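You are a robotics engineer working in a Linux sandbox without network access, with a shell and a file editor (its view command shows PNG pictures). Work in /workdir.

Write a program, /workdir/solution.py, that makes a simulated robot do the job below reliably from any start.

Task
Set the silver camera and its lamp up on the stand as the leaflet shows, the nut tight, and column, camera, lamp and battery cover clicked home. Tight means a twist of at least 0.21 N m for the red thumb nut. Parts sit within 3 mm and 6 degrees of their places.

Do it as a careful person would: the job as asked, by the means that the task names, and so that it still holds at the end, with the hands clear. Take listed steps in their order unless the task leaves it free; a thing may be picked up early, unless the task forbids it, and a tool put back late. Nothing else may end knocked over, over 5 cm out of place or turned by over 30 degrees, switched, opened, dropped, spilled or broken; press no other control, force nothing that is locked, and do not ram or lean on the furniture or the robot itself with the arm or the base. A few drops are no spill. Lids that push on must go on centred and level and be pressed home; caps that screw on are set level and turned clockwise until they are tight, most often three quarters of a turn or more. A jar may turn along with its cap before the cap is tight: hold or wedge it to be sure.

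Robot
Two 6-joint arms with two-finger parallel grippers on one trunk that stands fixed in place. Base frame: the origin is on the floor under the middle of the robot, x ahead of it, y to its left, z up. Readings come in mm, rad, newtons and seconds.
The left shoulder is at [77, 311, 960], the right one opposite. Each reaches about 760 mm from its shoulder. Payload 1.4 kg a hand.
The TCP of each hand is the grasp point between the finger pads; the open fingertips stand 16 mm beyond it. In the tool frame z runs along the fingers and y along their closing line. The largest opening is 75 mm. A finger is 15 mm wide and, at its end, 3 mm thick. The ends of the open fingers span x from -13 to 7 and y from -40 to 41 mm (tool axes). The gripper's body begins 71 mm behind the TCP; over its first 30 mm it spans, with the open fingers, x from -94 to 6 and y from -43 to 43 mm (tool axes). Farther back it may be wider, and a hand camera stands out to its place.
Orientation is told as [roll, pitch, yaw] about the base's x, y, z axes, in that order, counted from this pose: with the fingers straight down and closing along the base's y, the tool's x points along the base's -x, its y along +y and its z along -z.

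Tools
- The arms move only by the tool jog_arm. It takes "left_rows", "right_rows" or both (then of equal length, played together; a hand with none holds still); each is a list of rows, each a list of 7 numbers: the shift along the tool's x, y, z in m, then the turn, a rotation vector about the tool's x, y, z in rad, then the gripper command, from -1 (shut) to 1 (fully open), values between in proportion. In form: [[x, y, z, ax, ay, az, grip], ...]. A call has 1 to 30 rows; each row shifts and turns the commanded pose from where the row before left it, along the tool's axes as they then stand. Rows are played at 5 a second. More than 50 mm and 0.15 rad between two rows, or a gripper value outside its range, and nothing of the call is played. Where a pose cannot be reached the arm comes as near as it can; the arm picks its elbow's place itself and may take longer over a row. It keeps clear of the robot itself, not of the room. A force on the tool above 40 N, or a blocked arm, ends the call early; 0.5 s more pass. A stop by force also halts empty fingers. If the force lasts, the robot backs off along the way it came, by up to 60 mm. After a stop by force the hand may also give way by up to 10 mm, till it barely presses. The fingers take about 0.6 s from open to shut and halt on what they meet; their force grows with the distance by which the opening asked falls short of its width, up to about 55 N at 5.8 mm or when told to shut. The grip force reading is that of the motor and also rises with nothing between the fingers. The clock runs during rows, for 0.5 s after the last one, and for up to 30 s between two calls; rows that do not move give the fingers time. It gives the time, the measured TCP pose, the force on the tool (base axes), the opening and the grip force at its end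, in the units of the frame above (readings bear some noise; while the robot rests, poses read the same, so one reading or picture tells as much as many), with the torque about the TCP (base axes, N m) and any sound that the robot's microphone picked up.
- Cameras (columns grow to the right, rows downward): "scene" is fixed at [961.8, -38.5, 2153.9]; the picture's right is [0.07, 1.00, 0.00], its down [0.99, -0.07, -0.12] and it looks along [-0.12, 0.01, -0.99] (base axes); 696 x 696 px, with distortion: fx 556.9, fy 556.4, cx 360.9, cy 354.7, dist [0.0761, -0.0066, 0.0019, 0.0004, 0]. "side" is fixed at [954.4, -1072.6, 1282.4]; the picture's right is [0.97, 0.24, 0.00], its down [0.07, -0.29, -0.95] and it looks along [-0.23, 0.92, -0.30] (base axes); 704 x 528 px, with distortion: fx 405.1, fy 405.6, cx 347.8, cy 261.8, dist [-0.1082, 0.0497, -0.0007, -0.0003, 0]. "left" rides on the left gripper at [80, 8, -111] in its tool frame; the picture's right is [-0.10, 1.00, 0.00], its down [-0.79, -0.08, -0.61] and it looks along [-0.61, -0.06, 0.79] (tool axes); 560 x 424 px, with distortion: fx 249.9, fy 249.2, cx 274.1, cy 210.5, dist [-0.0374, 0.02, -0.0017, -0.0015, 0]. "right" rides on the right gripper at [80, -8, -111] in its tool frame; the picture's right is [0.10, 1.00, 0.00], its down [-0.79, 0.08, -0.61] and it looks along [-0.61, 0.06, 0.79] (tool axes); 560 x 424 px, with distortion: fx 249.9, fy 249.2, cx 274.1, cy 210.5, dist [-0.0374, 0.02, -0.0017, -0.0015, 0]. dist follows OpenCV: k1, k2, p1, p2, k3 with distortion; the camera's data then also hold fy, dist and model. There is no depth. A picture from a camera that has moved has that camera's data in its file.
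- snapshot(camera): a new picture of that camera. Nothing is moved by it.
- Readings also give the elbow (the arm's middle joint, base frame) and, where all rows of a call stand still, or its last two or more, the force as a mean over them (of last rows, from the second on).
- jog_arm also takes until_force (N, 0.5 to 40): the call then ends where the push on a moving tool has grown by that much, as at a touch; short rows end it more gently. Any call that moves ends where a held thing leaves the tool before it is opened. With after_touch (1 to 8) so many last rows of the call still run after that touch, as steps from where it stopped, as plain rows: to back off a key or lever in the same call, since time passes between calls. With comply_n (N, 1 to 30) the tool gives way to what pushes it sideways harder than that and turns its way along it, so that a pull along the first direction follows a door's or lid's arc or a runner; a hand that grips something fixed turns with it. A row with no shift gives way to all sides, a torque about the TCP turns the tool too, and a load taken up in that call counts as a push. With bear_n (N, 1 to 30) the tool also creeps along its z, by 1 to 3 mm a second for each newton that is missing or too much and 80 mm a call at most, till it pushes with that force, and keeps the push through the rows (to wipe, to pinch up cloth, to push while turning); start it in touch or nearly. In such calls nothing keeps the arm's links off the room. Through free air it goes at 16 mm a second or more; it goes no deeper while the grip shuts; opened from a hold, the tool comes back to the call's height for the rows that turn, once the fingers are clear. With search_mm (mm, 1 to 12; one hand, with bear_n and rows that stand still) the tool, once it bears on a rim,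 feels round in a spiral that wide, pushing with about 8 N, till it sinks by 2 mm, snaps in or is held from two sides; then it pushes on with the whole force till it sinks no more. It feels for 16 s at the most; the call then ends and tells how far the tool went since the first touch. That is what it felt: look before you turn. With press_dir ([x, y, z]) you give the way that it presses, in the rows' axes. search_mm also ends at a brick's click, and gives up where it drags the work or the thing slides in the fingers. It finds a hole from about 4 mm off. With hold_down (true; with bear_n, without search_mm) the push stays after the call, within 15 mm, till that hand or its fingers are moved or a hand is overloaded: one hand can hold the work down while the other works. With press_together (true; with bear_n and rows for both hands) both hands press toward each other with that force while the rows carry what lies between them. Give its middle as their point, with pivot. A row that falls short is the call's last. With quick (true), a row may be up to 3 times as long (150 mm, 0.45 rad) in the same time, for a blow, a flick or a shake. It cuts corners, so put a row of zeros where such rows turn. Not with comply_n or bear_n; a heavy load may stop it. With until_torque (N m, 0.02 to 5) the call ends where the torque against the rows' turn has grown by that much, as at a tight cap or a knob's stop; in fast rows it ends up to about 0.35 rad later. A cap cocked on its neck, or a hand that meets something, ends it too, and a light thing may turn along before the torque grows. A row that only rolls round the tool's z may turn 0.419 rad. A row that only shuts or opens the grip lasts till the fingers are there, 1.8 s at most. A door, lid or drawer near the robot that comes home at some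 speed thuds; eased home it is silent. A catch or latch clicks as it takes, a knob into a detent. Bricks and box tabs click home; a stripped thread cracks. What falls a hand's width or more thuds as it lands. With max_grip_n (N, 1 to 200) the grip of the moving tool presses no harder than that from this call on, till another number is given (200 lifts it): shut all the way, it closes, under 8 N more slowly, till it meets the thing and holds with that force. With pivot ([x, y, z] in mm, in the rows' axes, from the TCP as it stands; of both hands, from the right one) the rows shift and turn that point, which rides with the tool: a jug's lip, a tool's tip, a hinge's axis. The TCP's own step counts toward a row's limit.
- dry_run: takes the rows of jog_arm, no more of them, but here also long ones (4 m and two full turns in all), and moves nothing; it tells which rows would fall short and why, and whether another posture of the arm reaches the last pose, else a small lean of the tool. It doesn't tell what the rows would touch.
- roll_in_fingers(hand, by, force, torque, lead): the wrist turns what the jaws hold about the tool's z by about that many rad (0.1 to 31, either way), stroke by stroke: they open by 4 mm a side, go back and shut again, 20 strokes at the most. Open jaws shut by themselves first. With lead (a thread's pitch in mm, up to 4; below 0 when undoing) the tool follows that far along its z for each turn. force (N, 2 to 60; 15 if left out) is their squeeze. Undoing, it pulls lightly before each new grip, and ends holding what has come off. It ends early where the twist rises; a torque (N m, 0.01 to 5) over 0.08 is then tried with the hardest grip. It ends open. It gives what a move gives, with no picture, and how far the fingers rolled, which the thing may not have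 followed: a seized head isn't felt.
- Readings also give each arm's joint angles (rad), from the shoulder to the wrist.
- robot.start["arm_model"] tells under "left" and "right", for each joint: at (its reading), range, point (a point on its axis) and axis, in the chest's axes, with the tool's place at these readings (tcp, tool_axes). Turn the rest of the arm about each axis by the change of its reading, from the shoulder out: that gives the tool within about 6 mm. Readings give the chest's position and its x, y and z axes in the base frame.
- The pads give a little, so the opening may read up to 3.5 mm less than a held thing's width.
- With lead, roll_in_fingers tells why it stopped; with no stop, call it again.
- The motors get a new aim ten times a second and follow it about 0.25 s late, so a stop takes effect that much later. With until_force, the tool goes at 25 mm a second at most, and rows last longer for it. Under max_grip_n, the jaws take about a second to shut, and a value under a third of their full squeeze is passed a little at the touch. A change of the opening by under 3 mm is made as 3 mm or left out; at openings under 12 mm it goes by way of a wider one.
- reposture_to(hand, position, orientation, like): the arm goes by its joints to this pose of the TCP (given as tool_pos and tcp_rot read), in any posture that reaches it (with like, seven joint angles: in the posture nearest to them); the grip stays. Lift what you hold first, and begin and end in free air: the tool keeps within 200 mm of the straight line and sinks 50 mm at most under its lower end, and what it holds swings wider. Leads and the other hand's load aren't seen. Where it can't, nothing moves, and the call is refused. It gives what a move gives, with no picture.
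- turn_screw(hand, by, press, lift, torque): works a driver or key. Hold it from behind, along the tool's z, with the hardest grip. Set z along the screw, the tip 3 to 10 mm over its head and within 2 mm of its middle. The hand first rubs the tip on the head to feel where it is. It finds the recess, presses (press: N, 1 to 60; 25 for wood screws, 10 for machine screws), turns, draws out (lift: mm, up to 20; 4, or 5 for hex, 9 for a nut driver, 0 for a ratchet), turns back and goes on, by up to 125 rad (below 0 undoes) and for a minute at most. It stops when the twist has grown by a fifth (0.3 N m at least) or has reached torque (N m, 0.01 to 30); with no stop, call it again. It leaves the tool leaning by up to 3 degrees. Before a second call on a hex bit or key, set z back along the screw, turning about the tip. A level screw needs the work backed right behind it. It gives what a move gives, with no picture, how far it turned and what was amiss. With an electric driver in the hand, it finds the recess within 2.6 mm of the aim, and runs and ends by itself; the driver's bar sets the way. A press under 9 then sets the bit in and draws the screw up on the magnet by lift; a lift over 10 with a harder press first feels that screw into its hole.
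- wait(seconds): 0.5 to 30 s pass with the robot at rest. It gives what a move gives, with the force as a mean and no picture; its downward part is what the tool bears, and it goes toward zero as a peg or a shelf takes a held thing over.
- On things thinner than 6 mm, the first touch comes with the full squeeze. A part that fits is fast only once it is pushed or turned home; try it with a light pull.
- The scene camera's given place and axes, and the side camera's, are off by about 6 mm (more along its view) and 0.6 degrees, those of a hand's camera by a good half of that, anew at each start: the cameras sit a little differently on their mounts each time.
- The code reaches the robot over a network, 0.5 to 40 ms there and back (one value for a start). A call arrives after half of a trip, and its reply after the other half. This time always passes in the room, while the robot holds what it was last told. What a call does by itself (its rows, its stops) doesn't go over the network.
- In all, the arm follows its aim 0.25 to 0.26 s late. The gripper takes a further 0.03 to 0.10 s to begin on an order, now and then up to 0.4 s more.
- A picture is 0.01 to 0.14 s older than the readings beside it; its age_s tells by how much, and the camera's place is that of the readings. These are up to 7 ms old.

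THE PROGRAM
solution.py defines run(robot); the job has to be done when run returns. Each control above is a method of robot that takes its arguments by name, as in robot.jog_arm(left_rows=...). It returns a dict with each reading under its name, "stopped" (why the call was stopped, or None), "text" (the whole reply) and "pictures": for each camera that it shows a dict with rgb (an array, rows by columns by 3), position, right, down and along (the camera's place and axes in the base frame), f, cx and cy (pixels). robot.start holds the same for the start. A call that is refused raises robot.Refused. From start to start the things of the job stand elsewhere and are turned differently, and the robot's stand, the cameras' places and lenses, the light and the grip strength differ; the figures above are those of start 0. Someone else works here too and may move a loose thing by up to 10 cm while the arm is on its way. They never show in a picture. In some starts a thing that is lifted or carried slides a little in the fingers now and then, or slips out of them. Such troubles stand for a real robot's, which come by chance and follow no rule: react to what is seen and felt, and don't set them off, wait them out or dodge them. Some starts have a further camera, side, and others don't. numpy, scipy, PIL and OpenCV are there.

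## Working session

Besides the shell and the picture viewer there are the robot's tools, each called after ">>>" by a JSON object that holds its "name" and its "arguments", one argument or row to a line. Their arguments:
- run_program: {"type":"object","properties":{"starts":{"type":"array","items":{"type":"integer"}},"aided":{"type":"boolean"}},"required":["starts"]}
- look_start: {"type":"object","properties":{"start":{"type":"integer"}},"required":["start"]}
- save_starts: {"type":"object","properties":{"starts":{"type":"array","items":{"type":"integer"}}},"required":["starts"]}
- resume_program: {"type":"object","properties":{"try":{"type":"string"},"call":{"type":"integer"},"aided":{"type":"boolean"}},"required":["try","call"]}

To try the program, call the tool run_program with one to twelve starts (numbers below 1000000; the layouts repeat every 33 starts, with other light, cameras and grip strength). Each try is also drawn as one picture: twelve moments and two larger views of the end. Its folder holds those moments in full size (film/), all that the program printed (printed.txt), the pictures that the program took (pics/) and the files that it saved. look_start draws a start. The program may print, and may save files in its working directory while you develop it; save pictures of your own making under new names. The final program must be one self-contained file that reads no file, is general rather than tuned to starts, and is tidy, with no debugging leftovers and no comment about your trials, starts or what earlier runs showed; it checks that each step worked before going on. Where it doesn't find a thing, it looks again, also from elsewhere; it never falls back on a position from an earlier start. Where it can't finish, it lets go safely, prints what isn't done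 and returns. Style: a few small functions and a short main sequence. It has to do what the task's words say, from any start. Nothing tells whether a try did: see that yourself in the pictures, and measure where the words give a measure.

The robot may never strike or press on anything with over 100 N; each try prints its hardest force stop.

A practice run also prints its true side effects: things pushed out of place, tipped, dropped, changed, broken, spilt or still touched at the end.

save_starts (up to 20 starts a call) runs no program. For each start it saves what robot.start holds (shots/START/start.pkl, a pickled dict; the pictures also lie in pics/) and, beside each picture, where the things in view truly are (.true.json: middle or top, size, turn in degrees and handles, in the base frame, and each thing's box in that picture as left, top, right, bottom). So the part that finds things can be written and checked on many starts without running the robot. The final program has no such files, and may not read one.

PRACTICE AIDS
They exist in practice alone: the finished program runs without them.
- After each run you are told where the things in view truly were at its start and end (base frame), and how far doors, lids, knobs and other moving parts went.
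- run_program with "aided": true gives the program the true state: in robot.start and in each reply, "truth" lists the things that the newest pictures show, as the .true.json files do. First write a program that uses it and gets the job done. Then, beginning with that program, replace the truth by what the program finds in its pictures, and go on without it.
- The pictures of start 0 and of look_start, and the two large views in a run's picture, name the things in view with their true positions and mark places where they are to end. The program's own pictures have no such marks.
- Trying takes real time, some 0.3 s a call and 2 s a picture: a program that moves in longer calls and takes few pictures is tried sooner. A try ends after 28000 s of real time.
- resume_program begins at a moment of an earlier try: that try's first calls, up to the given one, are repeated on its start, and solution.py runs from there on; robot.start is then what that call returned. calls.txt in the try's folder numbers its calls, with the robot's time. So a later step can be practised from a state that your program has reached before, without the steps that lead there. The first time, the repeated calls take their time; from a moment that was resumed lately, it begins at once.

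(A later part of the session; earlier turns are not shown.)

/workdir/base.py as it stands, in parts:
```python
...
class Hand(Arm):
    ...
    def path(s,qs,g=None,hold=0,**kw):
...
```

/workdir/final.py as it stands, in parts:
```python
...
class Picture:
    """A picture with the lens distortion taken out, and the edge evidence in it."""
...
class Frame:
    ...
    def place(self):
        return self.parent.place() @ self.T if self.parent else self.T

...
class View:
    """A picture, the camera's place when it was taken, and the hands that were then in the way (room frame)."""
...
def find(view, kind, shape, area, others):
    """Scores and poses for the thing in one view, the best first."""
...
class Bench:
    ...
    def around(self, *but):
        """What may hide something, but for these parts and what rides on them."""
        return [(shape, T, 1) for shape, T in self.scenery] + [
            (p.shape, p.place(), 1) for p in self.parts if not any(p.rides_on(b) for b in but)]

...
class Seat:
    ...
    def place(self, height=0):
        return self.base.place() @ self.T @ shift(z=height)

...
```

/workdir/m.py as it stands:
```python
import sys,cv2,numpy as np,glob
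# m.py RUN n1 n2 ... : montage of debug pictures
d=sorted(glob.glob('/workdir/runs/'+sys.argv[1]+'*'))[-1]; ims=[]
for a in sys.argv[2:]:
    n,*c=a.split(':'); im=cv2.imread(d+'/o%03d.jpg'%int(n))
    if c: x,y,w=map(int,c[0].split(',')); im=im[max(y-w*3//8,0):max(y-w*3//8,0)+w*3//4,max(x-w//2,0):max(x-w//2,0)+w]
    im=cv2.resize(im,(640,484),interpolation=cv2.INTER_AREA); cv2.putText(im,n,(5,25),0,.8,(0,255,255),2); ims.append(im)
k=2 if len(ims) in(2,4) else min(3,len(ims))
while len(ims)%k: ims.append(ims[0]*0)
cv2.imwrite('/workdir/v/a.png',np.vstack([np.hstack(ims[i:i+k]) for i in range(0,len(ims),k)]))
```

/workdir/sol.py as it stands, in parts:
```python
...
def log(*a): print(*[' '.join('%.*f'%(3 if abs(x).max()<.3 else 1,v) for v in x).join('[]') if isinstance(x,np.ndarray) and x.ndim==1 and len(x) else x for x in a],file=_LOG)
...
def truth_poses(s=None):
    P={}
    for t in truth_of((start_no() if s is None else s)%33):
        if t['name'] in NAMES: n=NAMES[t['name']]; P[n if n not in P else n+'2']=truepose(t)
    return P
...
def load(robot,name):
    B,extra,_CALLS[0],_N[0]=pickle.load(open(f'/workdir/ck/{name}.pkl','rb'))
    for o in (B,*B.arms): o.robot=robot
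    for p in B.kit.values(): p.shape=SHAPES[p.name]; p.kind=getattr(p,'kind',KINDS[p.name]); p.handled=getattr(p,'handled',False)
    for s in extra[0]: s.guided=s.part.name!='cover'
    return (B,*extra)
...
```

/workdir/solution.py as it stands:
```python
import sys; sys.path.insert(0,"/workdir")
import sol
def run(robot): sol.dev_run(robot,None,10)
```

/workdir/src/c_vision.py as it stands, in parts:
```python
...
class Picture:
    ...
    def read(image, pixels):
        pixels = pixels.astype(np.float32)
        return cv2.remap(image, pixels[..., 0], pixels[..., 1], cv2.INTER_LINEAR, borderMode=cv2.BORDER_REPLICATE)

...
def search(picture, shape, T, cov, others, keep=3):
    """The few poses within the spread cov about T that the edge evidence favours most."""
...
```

```bash
cd /workdir && cat runs/060_start95/log.txt | grep -v "settled\|^   go \|jog_arm" | cut -c1-140 | head -120
```

```text
   found bracket 0.78 [437.6 -47.5 773.9]
   found foot 0.68 [540.4 -35.6 760.0]
   found holder 0.63 [495.0 -302.8 760.0]
   found cover 0.76 [516.0 138.5 760.0]
   found nut 0.65 [437.9 90.3 760.0]
   found lamp 0.59 [396.2 190.9 793.1]
   found camera 0.51 [439.3 -91.5 760.0]
   group lamp q 0.41 n 1457 s 1.0 [8.0 -3.7 -2.0 0.9 -2.6 0.6]
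  pic o001 call 9
   found battery 0.86 [376.9 -219.8 760.0]
   found battery 0.52 [375.2 -208.1 760.0]
   group holder q 0.46 n 1021 s 2.2 [0.7 -10.4 -5.2 0.0 0.2 -4.5]
  pic o002 call 14
   judge battery 2 best 1 12/0.43 9/0.36 0/0.25 [386.5 -217.5 760.1]
   group foot q 0.44 n 860 s 1.2 [0.6 -2.2 -2.0 0.2 0.9 -1.1]
  pic o003 call 19
   judge cover 3 best 1 50/0.61 48/0.60 33/0.41 [518.5 137.7 760.0]
   judge nut 2 best 0 40/0.54 32/0.49 [437.9 90.3 760.0]
   judge battery 3 best 6 8/0.35 5/0.29 4/0.31 [389.1 -206.1 760.0]
   group foot q 0.49 n 895 s 2.4 [-1.5 -0.4 -7.8 -0.3 -0.4 -2.2]
  pic o004 call 24
   judge foot 4 best 0 369/0.69 368/0.69 337/0.65 [540.7 -34.9 760.0]
   judge camera 4 best 5 -11/0.23 -14/0.23 -25/0.21 [420.7 -67.6 760.0]
   group lamp q 0.53 n 389 s 2.0 [-1.1 -2.3 -2.8 0.7 0.1 -0.0]
  pic o005 call 29
   found camera 0.18 [413.8 37.8 788.7]
     letters 43.2 [0.0 -1.0 -0.0] 242
     letters 34.2 [-0.0 -1.0 -0.0] 204
     letters -25.4 [-0.0 1.0 -0.0] 68
     letters 34.9 [-0.0 -1.0 0.0] 213
     letters -34.0 [0.0 1.0 -0.0] 169
     letters -17.4 [-0.0 1.0 0.0] 63
     letters 23.1 [0.0 -1.0 0.0] 78
     letters -14.8 [-0.0 1.0 -0.0] 74
   judge bracket 4 best 0 329/0.62 283/0.58 272/0.57 [437.6 -47.5 773.9]
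   judge lamp 4 best 0 240/0.59 209/0.55 203/0.52 [398.0 190.6 793.2]
   group holder q 0.50 n 694 s 2.1 [-2.0 -0.4 4.0 0.1 -0.1 -0.1]
   fit foot True q 0.74 n 163 s 2.2 [5.1 1.7 -0.9 -0.1 -0.4 0.4]
  pic o006 call 34
   found battery 0.54 [614.9 -233.2 760.0]
   judge holder 3 best 0 488/0.58 457/0.56 -254/0.07 [493.5 -300.4 760.1]
   group column q 0.66 n 544 s 0.7 [-1.7 -0.7 1.0 -0.3 -0.2 0.0]
   fit column True q 0.70 n 205 s 0.8 [0.4 0.1 0.8 0.1 0.1 0.0]
  pic o007 call 37
   judge battery 3 best 0 80/0.85 70/0.78 54/0.65 [614.9 -233.2 760.0]
   judge camera 0 best 0 0/0.00 [413.8 37.8 788.7]
REPORT 95 off [2. 6.] camera:M calls 37 pics 7
CHECKPOINT 060_95_-1 call 37
==== STEP -1 call 37 01:16:55 MB 509
   group holder q 0.64 n 500 s 1.7 [3.3 1.5 9.1 0.0 0.1 0.4]
   found camera 0.50 [438.4 -21.8 760.0]
   group foot q 0.48 n 1041 s 2.3 [2.8 3.4 1.9 0.8 -0.3 0.3]
   fit foot True q 0.72 n 313 s 2.2 [1.7 0.9 -0.4 0.5 0.1 0.2]
   fit column True q 0.61 n 62 s 0.5 [-0.117 0.141 -0.026 -0.078 -0.019 -0.041]
   fit filter True q 0.49 n 38 s 0.4 [0.0 0.1 0.0 -1.0 0.1 -0.1]
   fit diffuser True q 0.35 n 26 s 0.5 [0.0 0.3 -0.0 -1.2 -0.1 -0.0]
  pic o008 call 43
   group camera q 0.41 n 1184 s 1.7 [1.0 0.9 1.7 -0.5 -0.5 0.5]
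   fit foot True q 0.80 n 242 s 2.0 [-0.5 -0.3 0.5 -0.4 -0.3 0.1]
  pic o009 call 46
   judge camera 2 best 2 40/0.32 23/0.29 19/0.29 [413.2 -23.6 759.6]
   group foot q 0.52 n 1069 s 1.6 [0.7 0.3 2.5 0.2 -0.2 -0.0]
   fit camera True q 0.42 n 233 s 2.9 [0.0 -8.7 0.3 0.2 0.1 0.5]
   fit diffuser True q 0.46 n 44 s 0.9 [0.1 -0.6 -0.0 0.0 0.2 -0.6]
   fit column True q 0.67 n 39 s 0.1 [-0.001 0.003 0.001 0.014 0.013 0.007]
   fit filter True q 0.59 n 13 s 0.2 [0.022 0.003 -0.003 0.067 0.262 -0.068]
  pic o010 call 51
   fit foot True q 0.67 n 316 s 2.2 [0.7 1.6 2.3 0.2 0.1 0.0]
   fit camera False q 0.08 n 235 s 0.6 [0.086 -0.147 0.053 -0.001 0.065 0.034]
   fit column True q 0.65 n 50 s 0.1 [-0.040 0.014 -0.001 -0.011 -0.008 -0.015]
   fit diffuser True q 0.54 n 21 s 0.4 [0.035 -0.213 -0.003 -0.041 0.103 -0.147]
   DOUBT camera
  pic o011 call 54
TROUBLE the camera has moved call 55
   group holder q 0.65 n 490 s 0.6 [0.4 0.0 0.5 0.0 0.0 0.2]
   found camera 0.50 [436.7 -22.9 760.0]
   group lamp q 0.55 n 1038 s 0.9 [-0.042 0.234 -0.127 -0.233 0.069 -0.053]
  pic o012 call 61
   group foot q 0.47 n 1104 s 1.4 [-0.1 0.4 -0.8 0.1 0.0 -0.0]
   fit column True q 0.52 n 107 s 0.3 [-0.003 -0.049 -0.046 0.025 -0.016 -0.048]
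   fit filter True q 0.47 n 12 s 0.1 [-0.006 -0.044 0.001 -0.017 -0.001 0.037]
  pic o013 call 64
   judge camera 2 best 2 55/0.36 35/0.32 31/0.31 [415.2 -22.2 759.7]
CHECKPOINT 060_95_0 call 64
==== STEP 0 call 64 01:18:33 MB 771
ROUTE column 0.51 right 22 [0.0 0.0 78.0] [0.0 0.6 -0.8]
   group holder q 0.59 n 886 s 2.9 [1.3 -1.4 1.4 0.3 0.3 -0.1]
   fit foot True q 0.80 n 168 s 2.0 [-0.6 -1.0 1.2 0.0 0.1 0.1]
   fit column True q 0.71 n 166 s 0.3 [0.156 -0.020 0.003 0.020 -0.038 0.020]
   fit filter True q 0.57 n 150 s 3.5 [0.1 -0.2 -0.8 1.3 -0.8 -0.2]
   fit diffuser True q 0.69 n 94 s 1.9 [0.2 -1.1 0.4 -1.2 -0.4 0.6]
  pic o014 call 70
   fit column True q 0.71 n 176 s 0.4 [-0.110 -0.061 0.079 -0.022 -0.002 0.030]
   fit filter True q 0.60 n 154 s 1.2 [-0.038 -0.086 -0.123 0.223 0.115 0.139]
   fit diffuser True q 0.59 n 57 s 0.4 [0.091 -0.092 0.040 -0.081 -0.041 -0.028]
  pic o015 call 74
   at grip 34 [0.4 0.9 -0.5 -0.1 -0.0 -0.2] [-3.5 -0.8 -0.8]
   gripped column 21.5 53.4 [-1.8 -0.1 -0.3]
   fit column True q 0.74 n 176 s 0.5 [0.1 1.5 0.7 0.9 -0.2 0.1]
  pic o016 call 80
   fit foot True q 0.84 n 262 s 2.2 [-0.0 -0.7 1.8 -0.2 0.2 -0.1]
   fit column True q 0.78 n 177 s 0.4 [-0.054 -0.206 0.044 0.202 0.052 0.035]
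  pic o017 call 83
  watch 104 seen 0.75 across 0.99 [11.2 230.7 54.9]
   group foot q 0.52 n 843 s 2.1 [-0.6 -0.5 -0.3 0.3 0.3 0.1]
   fit camera False q 0.09 n 134 s 2.8 [3.1 7.9 0.1 -0.1 0.0 1.5]
   fit column True q 0.67 n 77 s 1.5 [0.0 -0.9 0.1 -0.2 -0.0 0.3]
   fit filter True q 0.49 n 45 s 0.1 [0.001 0.057 -0.006 -0.009 0.007 0.018]
   fit diffuser True q 0.52 n 28 s 0.1 [-0.009 -0.000 -0.006 -0.028 0.019 0.014]
   DOUBT camera
  pic o018 call 86
   group foot q 0.85 n 410 s 1.7 [0.5 -0.1 -0.0 -0.1 -0.0 -0.0]
   fit column True q 0.76 n 177 s 0.7 [-0.040 0.219 -0.010 0.130 0.039 -0.005]
  pic o019 call 87
  lined 54 [-0.7 0.6 55.4 0.2 0.1 0.3] [0.6 0.6 0.5]
  lined 45.555573749349016 [-0.5 0.4 47.0 0.2 0.0 0.2] [0.9 1.0 1.0]
   group bracket q 0.52 n 811 s 1.1 [0.055 -0.113 -0.202 0.038 0.056 0.036]
   fit column True q 0.65 n 89 s 1.3 [-0.5 -0.9 1.2 -1.0 0.1 -0.0]
   fit filter True q 0.48 n 45 s 0.1 [0.013 -0.018 0.003 -0.004 -0.012 -0.018]
   fit diffuser True q 0.50 n 28 s 0.2 [-0.054 -0.074 0.002 -0.029 0.037 0.023]
```

```bash
cd /workdir && python p2.py 29; rm -f v/a.png; python m.py 060_start95 1 2 3 4 5 6
```

```text
29 542, -29 col:R22 bra:R36 nut:R30/r6 lam_L70R69 bat:R14 bat:R14 cov:L26R58 fil:R21 dif:R21 cam:L32 14s
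```

View /workdir/v/a.png

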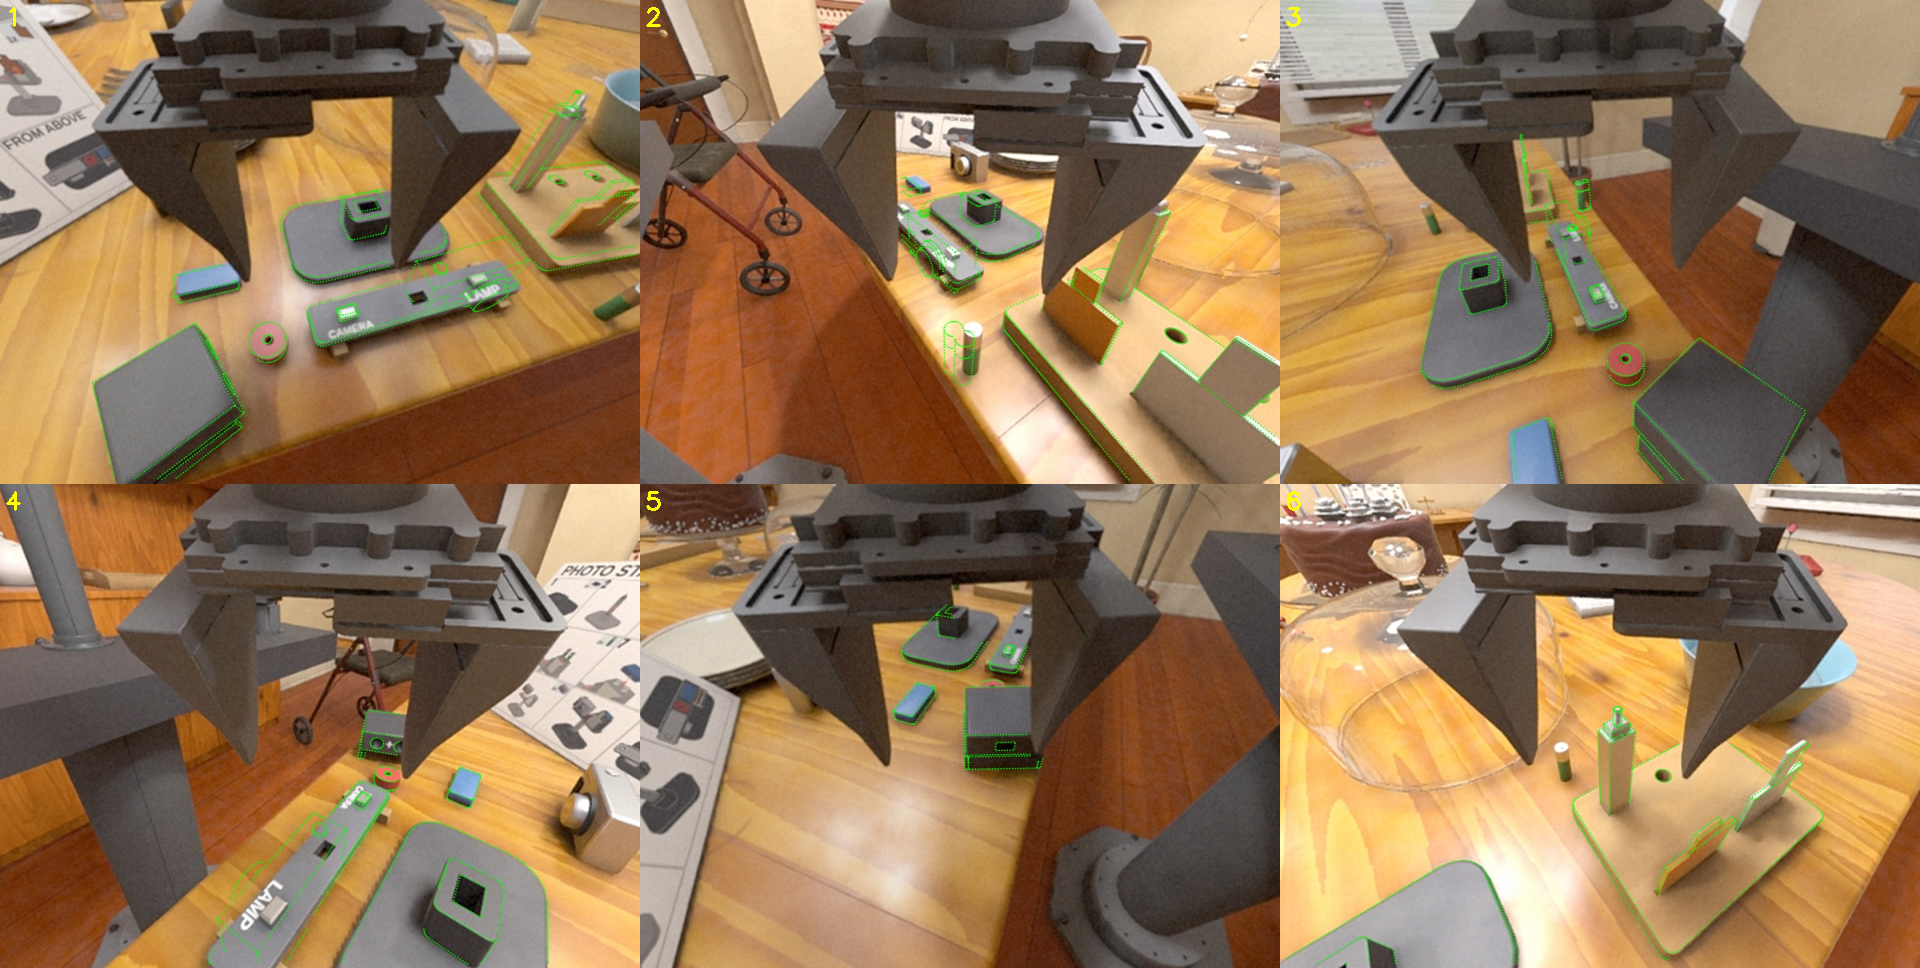

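```bash
cd /workdir && cat > t14.py <<'E'
from sol import *
import re,collections
R=collections.defaultdict(list)
for d in sorted(glob.glob('runs/0[4-6]*')):
    if not os.path.exists(d+'/log.txt'): continue
    L=open(d+'/log.txt').read()
    if 'REPORT' not in L: continue
    s=int(d.split('start')[1].split('_')[0]); TP=truth_poses(s)
    off=np.array(list(map(float,re.search(r'off \[(.*?)\]',L).group(1).split())))
    for m in re.finditer(r'judge (\w+) (\d+) best \d+ (-?\d+)/([-\d.]+).*\[(.*)\]',L.split('REPORT')[0]):
        n=m.group(1); p=np.array(list(map(float,m.group(5).split())))[:2]+off
        e=min(np.linalg.norm(p-T[:2,3]) for k,T in TP.items() if k.rstrip('2')==n)
        R[n,e<(9 if n=='battery' else 14)].append((float(m.group(4)),int(m.group(3)),int(m.group(2)),s))
for k in sorted(R):
    v=sorted(R[k]); v=v[:7] if k[1] else v[::-1][:7]
    print(k,len(R[k]),' '.join('%.2f/%d/%dv@%d'%x for x in v))
E
python t14.py; cat src/c_vision.py
```

```text
('battery', np.False_) 13 0.71/62/3v@72 0.53/38/4v@53 0.52/16/1v@91 0.42/17/4v@80 0.39/6/2v@92 0.35/8/3v@95 0.33/11/3v@77
('battery', np.True_) 48 0.00/0/0v@76 0.00/0/0v@87 0.43/12/2v@95 0.44/45/4v@51 0.49/27/4v@76 0.52/24/4v@53 0.57/34/3v@82
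('bracket', np.True_) 28 0.52/321/4v@73 0.55/342/4v@71 0.57/406/4v@73 0.59/428/4v@20 0.60/421/4v@33 0.62/329/4v@95 0.62/574/4v@93
('camera', np.False_) 4 0.23/-11/4v@95 0.16/-68/4v@79 0.14/-76/4v@79 0.00/0/0v@95
('camera', np.True_) 27 0.50/273/4v@79 0.51/264/4v@74 0.52/206/4v@82 0.52/304/4v@77 0.59/399/4v@69 0.66/340/4v@20 0.66/349/4v@71
('cover', np.False_) 2 0.23/-2/4v@2 0.19/-7/2v@2
('cover', np.True_) 28 0.54/49/2v@77 0.61/50/3v@95 0.63/62/3v@33 0.64/129/4v@93 0.65/86/3v@51 0.66/59/2v@83 0.66/78/4v@2
('foot', np.True_) 28 0.57/265/4v@85 0.63/280/4v@71 0.66/246/3v@77 0.67/271/3v@82 0.68/360/4v@87 0.68/369/4v@93 0.68/394/4v@74
('holder', np.True_) 28 0.47/324/4v@71 0.52/468/4v@20 0.53/511/4v@83 0.54/440/4v@79 0.54/447/4v@69 0.55/400/3v@67 0.55/439/4v@74
('lamp', np.True_) 33 0.34/135/4v@82 0.35/152/4v@82 0.35/152/4v@82 0.35/160/4v@82 0.38/205/4v@82 0.39/197/4v@82 0.48/246/3v@71
('nut', np.True_) 29 0.41/27/3v@82 0.45/38/3v@71 0.50/42/2v@93 0.51/63/3v@69 0.52/48/2v@75 0.52/51/3v@92 0.53/55/4v@80
# ---------------------------------------------------------------- pictures and edge fitting

GAMMA, PIXEL_NOISE = 2, .9
ANY = (-9, 9)
# Ranges of log(red / green), of log(blue / green) and of a third of log(brightness / the table's brightness).
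TONES = dict(grey=[(-.14, .22), (-.28, .15), ANY], dark=[(-.14, .32), (-.42, .15), (-9, -.17)], any=[ANY] * 3,
             blue=[(-2, -.1), (.17, 2), ANY], teal=[(-.6, -.15), (-.05, .24), ANY], red=[(.65, 3), (-.4, .3), ANY],
             green=[(-2, .08), (-2, -.25), ANY], wood=[(.1, .55), (-1.1, -.15), ANY], amber=[(.42, 1), (-3, -.75), ANY])


class Picture:
    """A picture with the lens distortion taken out, and the edge evidence in it."""

    def __init__(self, data):
        self.K = np.array([[data['f'], 0, data['cx']], [0, data.get('fy', data['f']), data['cy']], [0, 0, 1]])
        self.size = np.array(data['rgb'].shape[1::-1])
        maps = cv2.initUndistortRectifyMap(self.K, np.array(data.get('dist', np.zeros(5)), float), None, self.K,
                                           tuple(map(int, self.size)), cv2.CV_32FC1)
        self.rgb = cv2.remap(data['rgb'].astype(np.float32), *maps, cv2.INTER_CUBIC,
                             borderMode=cv2.BORDER_REPLICATE).clip(0, 255)
        self.valid = (np.minimum(*maps) > 2) & (maps[0] < self.size[0] - 3) & (maps[1] < self.size[1] - 3)
        self.told = pose(data['position'], Rotation.from_matrix(np.c_[data['right'], data['down'], data['along']]).as_matrix())
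        soft = cv2.GaussianBlur(self.rgb ** GAMMA, (0, 0), .7)
        self.gx, self.gy = (cv2.Scharr(soft, -1, *d) / 32 for d in ((1, 0), (0, 1)))
        around = cv2.GaussianBlur(soft.mean(2), (0, 0), 2.5) ** (1 / GAMMA) + 1
        self.level = (around * .03 + 1.5) * GAMMA * around ** (GAMMA - 1)
        self.maps = {}

    def project(self, points):
        K = self.K.astype(points.dtype)
        return points[..., :2] / np.maximum(points[..., 2:], 1) * K.diagonal()[:2] + K[:2, 2]

    def ray(self, pixels):
        return np.c_[(np.atleast_2d(pixels) - self.K[:2, 2]) / self.K.diagonal()[:2], np.ones(len(np.atleast_2d(pixels)))]

    def inside(self, pixels, border=3):
        ok = ((pixels > border) & (pixels < self.size - 1 - border)).all(-1)
        u, v = np.where(ok[..., None], pixels, 0).astype(int).T
        return ok & self.valid[v, u].T

    @staticmethod
    def read(image, pixels):
        pixels = pixels.astype(np.float32)
        return cv2.remap(image, pixels[..., 0], pixels[..., 1], cv2.INTER_LINEAR, borderMode=cv2.BORDER_REPLICATE)

    def tone(self, name):
        """How well each pixel has a colour, from 0 to 1."""
        if name not in self.maps:
            logs, (low, high) = np.log(self.rgb + 4), np.transpose(TONES[name])
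            light = logs.max(2) - np.percentile(logs.max(2), 80)
            colour = np.dstack([logs[..., ::2] - logs[..., 1:2], light / 3])
            self.maps[name] = (.5 - np.maximum(low - colour, colour - high).max(2) / .16).clip(0, 1).astype(np.float32) * self.valid
        return self.maps[name]

    def pick(self, image, pixels, layer=0):
        """The nearest pixels' values; the picture's border holds none."""
        u, v = ((pixels[..., k] + .5).clip(0, self.size[k] - 1).astype(int) for k in (0, 1))
        return image.ravel()[(layer * self.size[1] + v) * self.size[0] + u]

    def edges_at(self, pixels, tangent, shade, blur):
        direction = (np.arctan2(-tangent[..., 0], tangent[..., 1]) * (8 / np.pi) + 16.5).astype(int) + 8 * (shade < 0)
        return self.pick(self.evidence(blur), pixels, (direction & np.where(shade == 0, 7, 15)) + 8 * (shade != 0)) * np.float32(.01)

    def crests(self):
        """Edge strength in 24 layers: 8 directions of any shade, then 16 that tell dark from bright."""
        xx, xy, yy = (cv2.GaussianBlur((a * b).mean(2), (0, 0), .7) for a, b in ((self.gx, self.gx), (self.gx, self.gy), (self.gy, self.gy)))
        strength = np.sqrt(np.hypot(xx - yy, 2 * xy))
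        direction = np.arctan2(2 * xy, xx - yy) / 2
        crest = (strength / (cv2.dilate(strength, np.ones((3, 3))) + 1e-3)) ** 2
        strength = crest * strength ** 2 / (strength ** 2 + self.level ** 2) * self.valid
        gx, gy = self.gx.mean(2), self.gy.mean(2)
        layers = [cv2.convertScaleAbs(strength * np.cos(direction - k * np.pi / 8) ** 8, alpha=250) for k in range(8)]
        return layers + [layers[k % 8] * (gx * np.cos(k * np.pi / 8) + gy * np.sin(k * np.pi / 8) > 0) for k in range(16)]

    @functools.lru_cache(14)
    def evidence(self, blur):
        """The crests, blurred, in per cent of a perfect edge."""
        gain = .4 * np.sqrt(1 + blur ** 2 / 1.2)
        return np.array([cv2.convertScaleAbs(cv2.GaussianBlur(np.float32(layer), (0, 0), blur), alpha=gain) for layer in self.crests])


class Outline:
    """Sample points on the visible edges of a shape at pose T (camera frame); others are (shape, pose, margin)."""

    def __init__(self, picture, shape, T, others=(), step=2.5):
        eye = inv(T)[:3, 3]
        rays = unit(eye - (shape.a + shape.b) / 2)
        f1, f2 = (shape.n1 * rays).sum(1), (shape.n2 * rays).sum(1)
        seen = np.where(shape.smooth > 0, f1 * f2 < 0, np.maximum(f1, f2) > .08)
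        a, b = apply(T, shape.a), apply(T, shape.b)
        length = np.linalg.norm(picture.project(b) - picture.project(a), axis=1).clip(max=800) / step
        counts = np.ceil(length).astype(int) * (seen & (np.minimum(a[:, 2], b[:, 2]) > 15) & (length > .2))
        index = np.repeat(np.arange(len(counts)), counts)
        fraction = (np.arange(len(index)) - np.repeat(np.cumsum(counts) - counts, counts) + .5) / counts[index]
        points, rim = shape.edge_points(index, fraction, eye)
        keep = picture.inside(picture.project(apply(T, points)))
        keep[keep] = ~shape.hides(eye, points[keep] + unit(eye - points[keep]) * (.3 + 2 * shape.bevel[index[keep], None]), -.2)
        for other, place, margin in others:
            keep[keep] = ~other.hides(inv(place)[:3, 3], apply(inv(place) @ T, points[keep]), margin)
        self.index, self.fraction, self.points = index[keep], fraction[keep], points[keep]
        index = self.index
        self.shade = shape.shade[index]
        self.weight = (shape.weight * length / counts.clip(min=1))[index] * np.where(rim[keep] | (self.shade != 0), 1, .6)
        seen_at = apply(T, self.points)
        self.pixels = picture.project(seen_at)
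        self.tangent = unit(picture.project(b[index]) - picture.project(a[index]))
        self.normal = self.tangent[:, ::-1] * [1, -1]
        lens = np.zeros((len(index), 2, 3))
        lens[:, 0, 0] = lens[:, 1, 1] = 1
        lens[:, :, 2] = -seen_at[:, :2] / seen_at[:, 2:]
        lens = (lens * picture.K[0, 0] / seen_at[:, 2, None, None]) @ T[:3, :3]
        self.flow = np.concatenate([lens, np.cross(self.points[:, None], lens)], 2)
        self.J = np.einsum('ni,nij->nj', self.normal, self.flow)

    def __len__(self):
        return len(self.index)

    def offsets(self, picture, reach):
        """For each sample, how far along its normal the likeliest edge lies, and how clear that edge is."""
        steps = np.arange(-2 * reach - 1, 2 * reach + 1.1, .5)
        line = self.pixels[:, None] + steps[None, :, None] * self.normal[:, None]
        gx, gy = (sum(picture.read(g, line + s * self.tangent[:, None]) for s in (-1.3, 0, 1.3)) / 3
                  for g in (picture.gx, picture.gy))
        across = gx * self.normal[:, None, :1] + gy * self.normal[:, None, 1:]
        along = gx * self.tangent[:, None, :1] + gy * self.tangent[:, None, 1:]
        size = np.sqrt((across ** 2).mean(2))
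        clear = (size ** 2 - 3 * (along ** 2).mean(2)).clip(min=0) * (across.mean(2) * self.shade[:, None] >= 0)
        clear = clear / (clear + picture.read(picture.level, self.pixels[None]).T ** 2)
        left, mid, right = size[:, :-2], size[:, 1:-1], size[:, 2:]
        place = steps[1:-1] + .25 * (right - left) / (2 * mid - left - right).clip(min=1e-6)
        merit = ((mid >= left) & (mid > right)) * clear[:, 1:-1] * mid ** .3 * np.exp(-.5 * (steps[1:-1] / reach) ** 2)
        rows, best = np.arange(len(self)), merit.argmax(1)
        found = merit[rows, best] > 0
        return np.where(found, place[rows, best], 0), clear[rows, best + 1] * found


def search(picture, shape, T, cov, others, keep=3):
    """The few poses within the spread cov about T that the edge evidence favours most."""
    line = Outline(picture, shape, T, others)
    if len(line) < 8:
        return []
    some = slice(None, None, len(line) // 150 + 1)
    flow, weight, rng = line.flow[some], line.weight[some] / line.weight[some].sum(), np.random.default_rng(0)
    metric = np.einsum('nij,nik->jk', flow, flow) / len(flow)
    root = np.linalg.cholesky(cov + spread(*[.01] * 6))
    sizes, axes = np.linalg.eigh(root.T @ metric @ root)
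    sizes, axes = np.sqrt(sizes.clip(min=1e-9)), root @ axes
    if sizes.max() < .8:
        return [T]
    blur = 1 if sizes.max() < 3 else 2 if sizes.max() < 10 else 3
    count = int(np.clip(np.prod(np.maximum(1, 3 * sizes / blur)) * 6, 300, 12000))
    draws = rng.normal(size=(count, 6)) * 1.2 * (sizes > .4 * blur)
    for blur, width in ((blur, blur), (min(blur, 2), .6 * blur), (1, .6), (1, 0)):
        twists = (draws @ axes.T).astype(np.float32)
        pixels = line.pixels[some].astype(np.float32) + (twists @ flow.reshape(-1, 6).T.astype(np.float32)).reshape(len(draws), -1, 2)
        merit = picture.edges_at(pixels, line.tangent[some], line.shade[some], blur) @ weight - .004 * (draws ** 2).sum(1)
        best = []
        for i in np.argsort(-merit)[:400]:
            if len(best) < (12 if width else keep) and all(np.linalg.norm((draws[i] - b) * sizes) > 1.5 * blur for b in best):
                best.append(draws[i])
        draws = np.repeat(best, 80, 0)
        draws += rng.normal(size=draws.shape) * np.minimum(width / sizes, .7) * (np.arange(len(draws)) % 80 > 0)[:, None]
    return [T @ expand(axes @ b) for b in best]


class Fit:
    """A shape's pose (camera frame) drawn onto the edges of a picture, from a start near it and a prior."""

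    def __init__(self, picture, shape, T, prior, cov, others):
        stiffness = np.linalg.inv(cov + spread(*[.01] * 6))
        self.quality = self.merit = self.amount = 0
        self.T, self.info = T, np.zeros((6, 6))
        for reach in (2, 1.5, 1, 1):
            line = Outline(picture, shape, self.T, others)
            if len(line) < 8:
                return
            offset, clear = line.offsets(picture, reach)
            off_prior, step = twist_of(inv(prior) @ self.T), np.zeros(6)
            for _ in range(4):
                agree = 1 / (1 + ((offset - line.J @ step) / (.5 * reach)) ** 2) ** 2
                weight = line.weight * clear * agree / PIXEL_NOISE ** 2
                self.info = line.J.T @ (weight[:, None] * line.J)
                pull = line.J.T @ (weight * offset)
                step = np.linalg.solve(self.info + stiffness, pull - stiffness @ off_prior)
            self.T = self.T @ expand(step)
        self.pull = pull - self.info @ step
        self.line, self.offset, self.trust = line, offset - line.J @ step, weight
        self.amount = line.weight.sum()
        self.quality = (line.weight * clear * np.exp(-.5 * (self.offset / .8) ** 2)).sum() / self.amount
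        off_prior = twist_of(inv(prior) @ self.T)
        self.surprise = np.sqrt(off_prior @ stiffness @ off_prior)
        self.merit = self.quality - .004 * self.surprise ** 2


def locate(picture, shape, prior, cov, others=()):
    fits = [Fit(picture, shape, T, prior, cov, others) for T in search(picture, shape, prior, cov, others)]
    return max(fits, key=lambda fit: fit.merit, default=None)
```

```bash
cd /workdir && grep -E "pic o|battery|STEP" runs/060_start93/log.txt | grep -v "fit battery" | awk '/pic o/{p=$2;next} {print p,$0}' | cut -c1-110 | sed -n '8,70p'; rm -f v/a.png; python - <<'E'
from sol import *
import cv2
B,_,_,_=pickle.load(open('ck/060_93_-1.pkl','rb'))
print([(k,T[:3,3].round()) for s,T in B.scenery for k in [round(s.radius)]])
B,_,_,_=pickle.load(open('ck/060_95_-1.pkl','rb'))
print([(k,T[:3,3].round()) for s,T in B.scenery for k in [round(s.radius)]])
E
```

```text
o023 REPORT 93 off [  3. -10.] battery2:M calls 85 pics 23
o023 ==== STEP -1 call 85 01:17:28 MB 561
o023    found battery 0.20 [770.2 341.8 767.0]
o033    judge battery 4 best 0 -10/0.12 [770.2 341.8 767.0]
o033 ==== STEP 0 call 118 01:18:04 MB 735
o033    found battery 0.21 [770.2 341.7 767.0]
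o043    judge battery 4 best 0 -10/0.13 [770.2 341.7 767.0]
o053 ==== STEP 1 call 209 01:19:35 MB 735
o053    found battery 0.23 [770.5 341.4 767.0]
o065    judge battery 4 best 0 -10/0.12 [770.5 341.4 767.0]
o079 ==== STEP 2 call 315 01:21:29 MB 735
o079    found battery 0.22 [771.0 341.7 767.0]
o088    judge battery 4 best 0 -5/0.16 [771.0 341.7 767.0]
o098 ==== STEP 3 call 400 01:23:05 MB 735
o098    found battery 0.22 [767.8 338.5 767.0]
o107    judge battery 4 best 0 -10/0.10 [767.8 338.5 767.0]
o132 ==== STEP 4 call 769 01:29:27 MB 735
o132    found battery 0.23 [771.2 341.5 767.0]
o141    judge battery 4 best 0 -5/0.17 [771.2 341.5 767.0]
o151 ==== STEP 5 call 861 01:31:09 MB 735
o151    found battery 0.20 [762.1 334.3 766.9]
o159    judge battery 4 best 0 -4/0.18 [762.1 334.3 766.9]
o159 ROUTE battery 1.21 right 14 [0.0 0.0 39.0] [0.4 -0.5 -0.8]
o161    gripped battery 12.6 58.1 [1.5 -0.3 0.0]
o169   seated battery [True, True] [0.1 0.1 0.5 -0.2 0.2 0.0]
o169 ==== STEP 6 call 942 01:32:37 MB 735
o169    found battery 0.20 [762.7 330.4 767.0]
o179    judge battery 4 best 0 10/0.38 [762.7 330.4 767.0]
o179 ROUTE battery 0.00
o179 TROUBLE no way to bring the battery to its place call 980
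o179 ROUTE battery 0.00
o179 TROUBLE no way to bring the battery to its place call 980
o179 ROUTE battery 0.00
o179 TROUBLE no way to bring the battery to its place call 980
o179 ROUTE battery 0.00
o179 TROUBLE no way to bring the battery to its place call 980
o179 ROUTE battery 0.00
o179 TROUBLE no way to bring the battery to its place call 980
o179 ROUTE battery 0.00
o179 TROUBLE no way to bring the battery to its place call 980
o179 ROUTE battery 0.00
o179 TROUBLE no way to bring the battery to its place call 980
o179 ROUTE battery 0.00
o179 TROUBLE no way to bring the battery to its place call 980
[(266, array([604., 493., 761.])), (102, array([760., 198., 760.])), (118, array([ 535., -472.,  760.])), (182, array([ 772., -121.,  760.]))]
[(266, array([648., 426., 761.])), (102, array([810., 136., 760.])), (118, array([ 592., -543.,  760.])), (182, array([ 821., -184.,  760.]))]
```

```bash
cd /workdir && cat > t15.py <<'E'
from sol import *
import re,collections
R=collections.defaultdict(list)
for d in sorted(glob.glob('runs/0[4-6]*')):
    if not os.path.exists(d+'/log.txt'): continue
    L=open(d+'/log.txt').read()
    if 'REPORT' not in L: continue
    s=int(d.split('start')[1].split('_')[0]); TP=truth_poses(s)
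    off=np.array(list(map(float,re.search(r'off \[(.*?)\]',L).group(1).split())))
    L=L.split('REPORT')[0]; first=L.index('pic o')
    for m in re.finditer(r'found (\w+) ([\d.]+) \[(.*)\]',L):
        n=m.group(1); p=np.array(list(map(float,m.group(3).split())))[:2]+off
        e=min(np.linalg.norm(p-T[:2,3]) for k,T in TP.items() if k.rstrip('2')==n)
        R[n,'top' if m.start()<first else 'hand',bool(e<(25 if n in('battery','nut','cover') else 80))].append((float(m.group(2)),s))
for k in sorted(R):
    v=sorted(R[k]); v=v[:6] if k[2] else v[::-1][:6]
    print(k,len(R[k]),' '.join('%.2f@%d'%x for x in v))
import numpy as np
D=np.array([T[:2,3]-truth_poses(s)['foot'][:2,3] for s in range(33) for k,T in truth_poses(s).items()]); print(D.min(0),D.max(0))
pic=Picture(dict(json.load(open(f:=sorted(glob.glob('runs/060_start95/pics/*scene.json'))[0])),rgb=cv2.imread(f[:-4]+'png')[:,:,::-1]))
B,_,_,_=pickle.load(open('ck/060_95_-1.pkl','rb')); view=View(pic,B.scene.place(),[])
for oth in ([(s,T,1) for s,T in B.scenery],B.around()):
  print([('%.2f'%s,*T[:3,3].round().astype(int).tolist()) for s,T in find(view,KINDS['camera'],SHAPES['camera'],WORK_AREA,oth)[:12]])
E
python t15.py; cat t11.py
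```

```text
('battery', 'hand', False) 2 0.31@53 0.17@93
('battery', 'hand', True) 20 0.31@33 0.32@92 0.33@79 0.34@2 0.39@87 0.49@53
('battery', 'top', False) 1 0.21@93
('battery', 'top', True) 38 0.14@91 0.19@87 0.22@77 0.23@80 0.24@83 0.25@74
('bracket', 'top', True) 28 0.55@69 0.56@67 0.56@82 0.56@83 0.57@51 0.57@71
('camera', 'hand', False) 2 0.19@79 0.18@95
('camera', 'hand', True) 1 0.40@79
('camera', 'top', False) 2 0.51@95 0.33@79
('camera', 'top', True) 26 0.38@74 0.38@77 0.52@82 0.57@69 0.64@92 0.65@72
('cover', 'hand', False) 2 0.20@2 0.17@2
('cover', 'top', True) 28 0.20@2 0.61@92 0.63@80 0.65@77 0.66@53 0.70@20
('foot', 'top', True) 28 0.60@53 0.60@76 0.63@51 0.63@82 0.63@92 0.64@71
('holder', 'top', True) 28 0.57@83 0.58@71 0.59@67 0.59@77 0.59@82 0.60@69
('lamp', 'top', True) 28 0.46@51 0.46@92 0.47@91 0.50@70 0.50@70 0.52@45
('nut', 'hand', True) 1 0.46@85
('nut', 'top', True) 27 0.32@51 0.39@91 0.42@74 0.42@92 0.45@53 0.49@75
[-202. -375.] [100. 378.]
[('0.48', 439, -93, 760), ('0.48', 439, -37, 760), ('0.47', 438, -5, 760), ('0.46', 436, -49, 760), ('0.45', 439, -65, 760), ('0.44', 438, 16, 760), ('0.43', 436, -26, 760), ('0.43', 435, -4, 760), ('0.39', 440, -113, 760), ('0.36', 435, -97, 760), ('0.34', 435, -75, 760), ('0.32', 435, -49, 760)]
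[('0.51', 439, -91, 760), ('0.50', 439, -37, 760), ('0.50', 439, -13, 760), ('0.47', 436, -26, 760), ('0.47', 439, -52, 760), ('0.47', 439, -67, 760), ('0.46', 436, -51, 760), ('0.43', 435, -4, 760), ('0.41', 442, 16, 760), ('0.41', 440, -104, 760), ('0.40', 637, 144, 760), ('0.36', 435, -75, 760)]
from sol import *
from PIL import Image
def pic(path):
    d=json.load(open(path+'.json')); d['rgb']=np.array(Image.open(path+'.png').convert('RGB')); return Picture(d)
if __name__=='__main__':
  out=[]
  for n in ('017_left','024_right','030_right','037_left','044_right','050_left','055_left'):
    p=pic('runs/052_start73/pics/'+n); v=View(p,p.told,[])
    try: f=find(v,'bracket',SHAPES['bracket'],np.array([330,400,-20,70]),[])
    except Exception as e: continue
    if not f: continue
    q,T=f[0]; print(n,round(q,2),T[:3,3].round(),T[:3,0].round(2),T[:3,2].round(2))
    if q<.35: continue
    xs,ys=np.meshgrid(np.arange(-110,110,.2),np.arange(24,-24,-.2))
    P=np.dstack([xs,ys,xs*0+9.1]); px=v.pixels(apply(T,P.reshape(-1,3))).reshape(*xs.shape,2)
    im=np.ascontiguousarray(p.read(p.rgb,px)[:,:,::-1]).astype(np.uint8)
    for x in range(-100,101,20): cv2.line(im,(int((x+110)*5),0),(int((x+110)*5),12),(0,255,0))
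    for y in range(-20,21,10): cv2.line(im,(0,int((24-y)*5)),(12,int((24-y)*5)),(0,255,0))
    out.append(im)
  cv2.imwrite('v/a.png',np.vstack(out))
```

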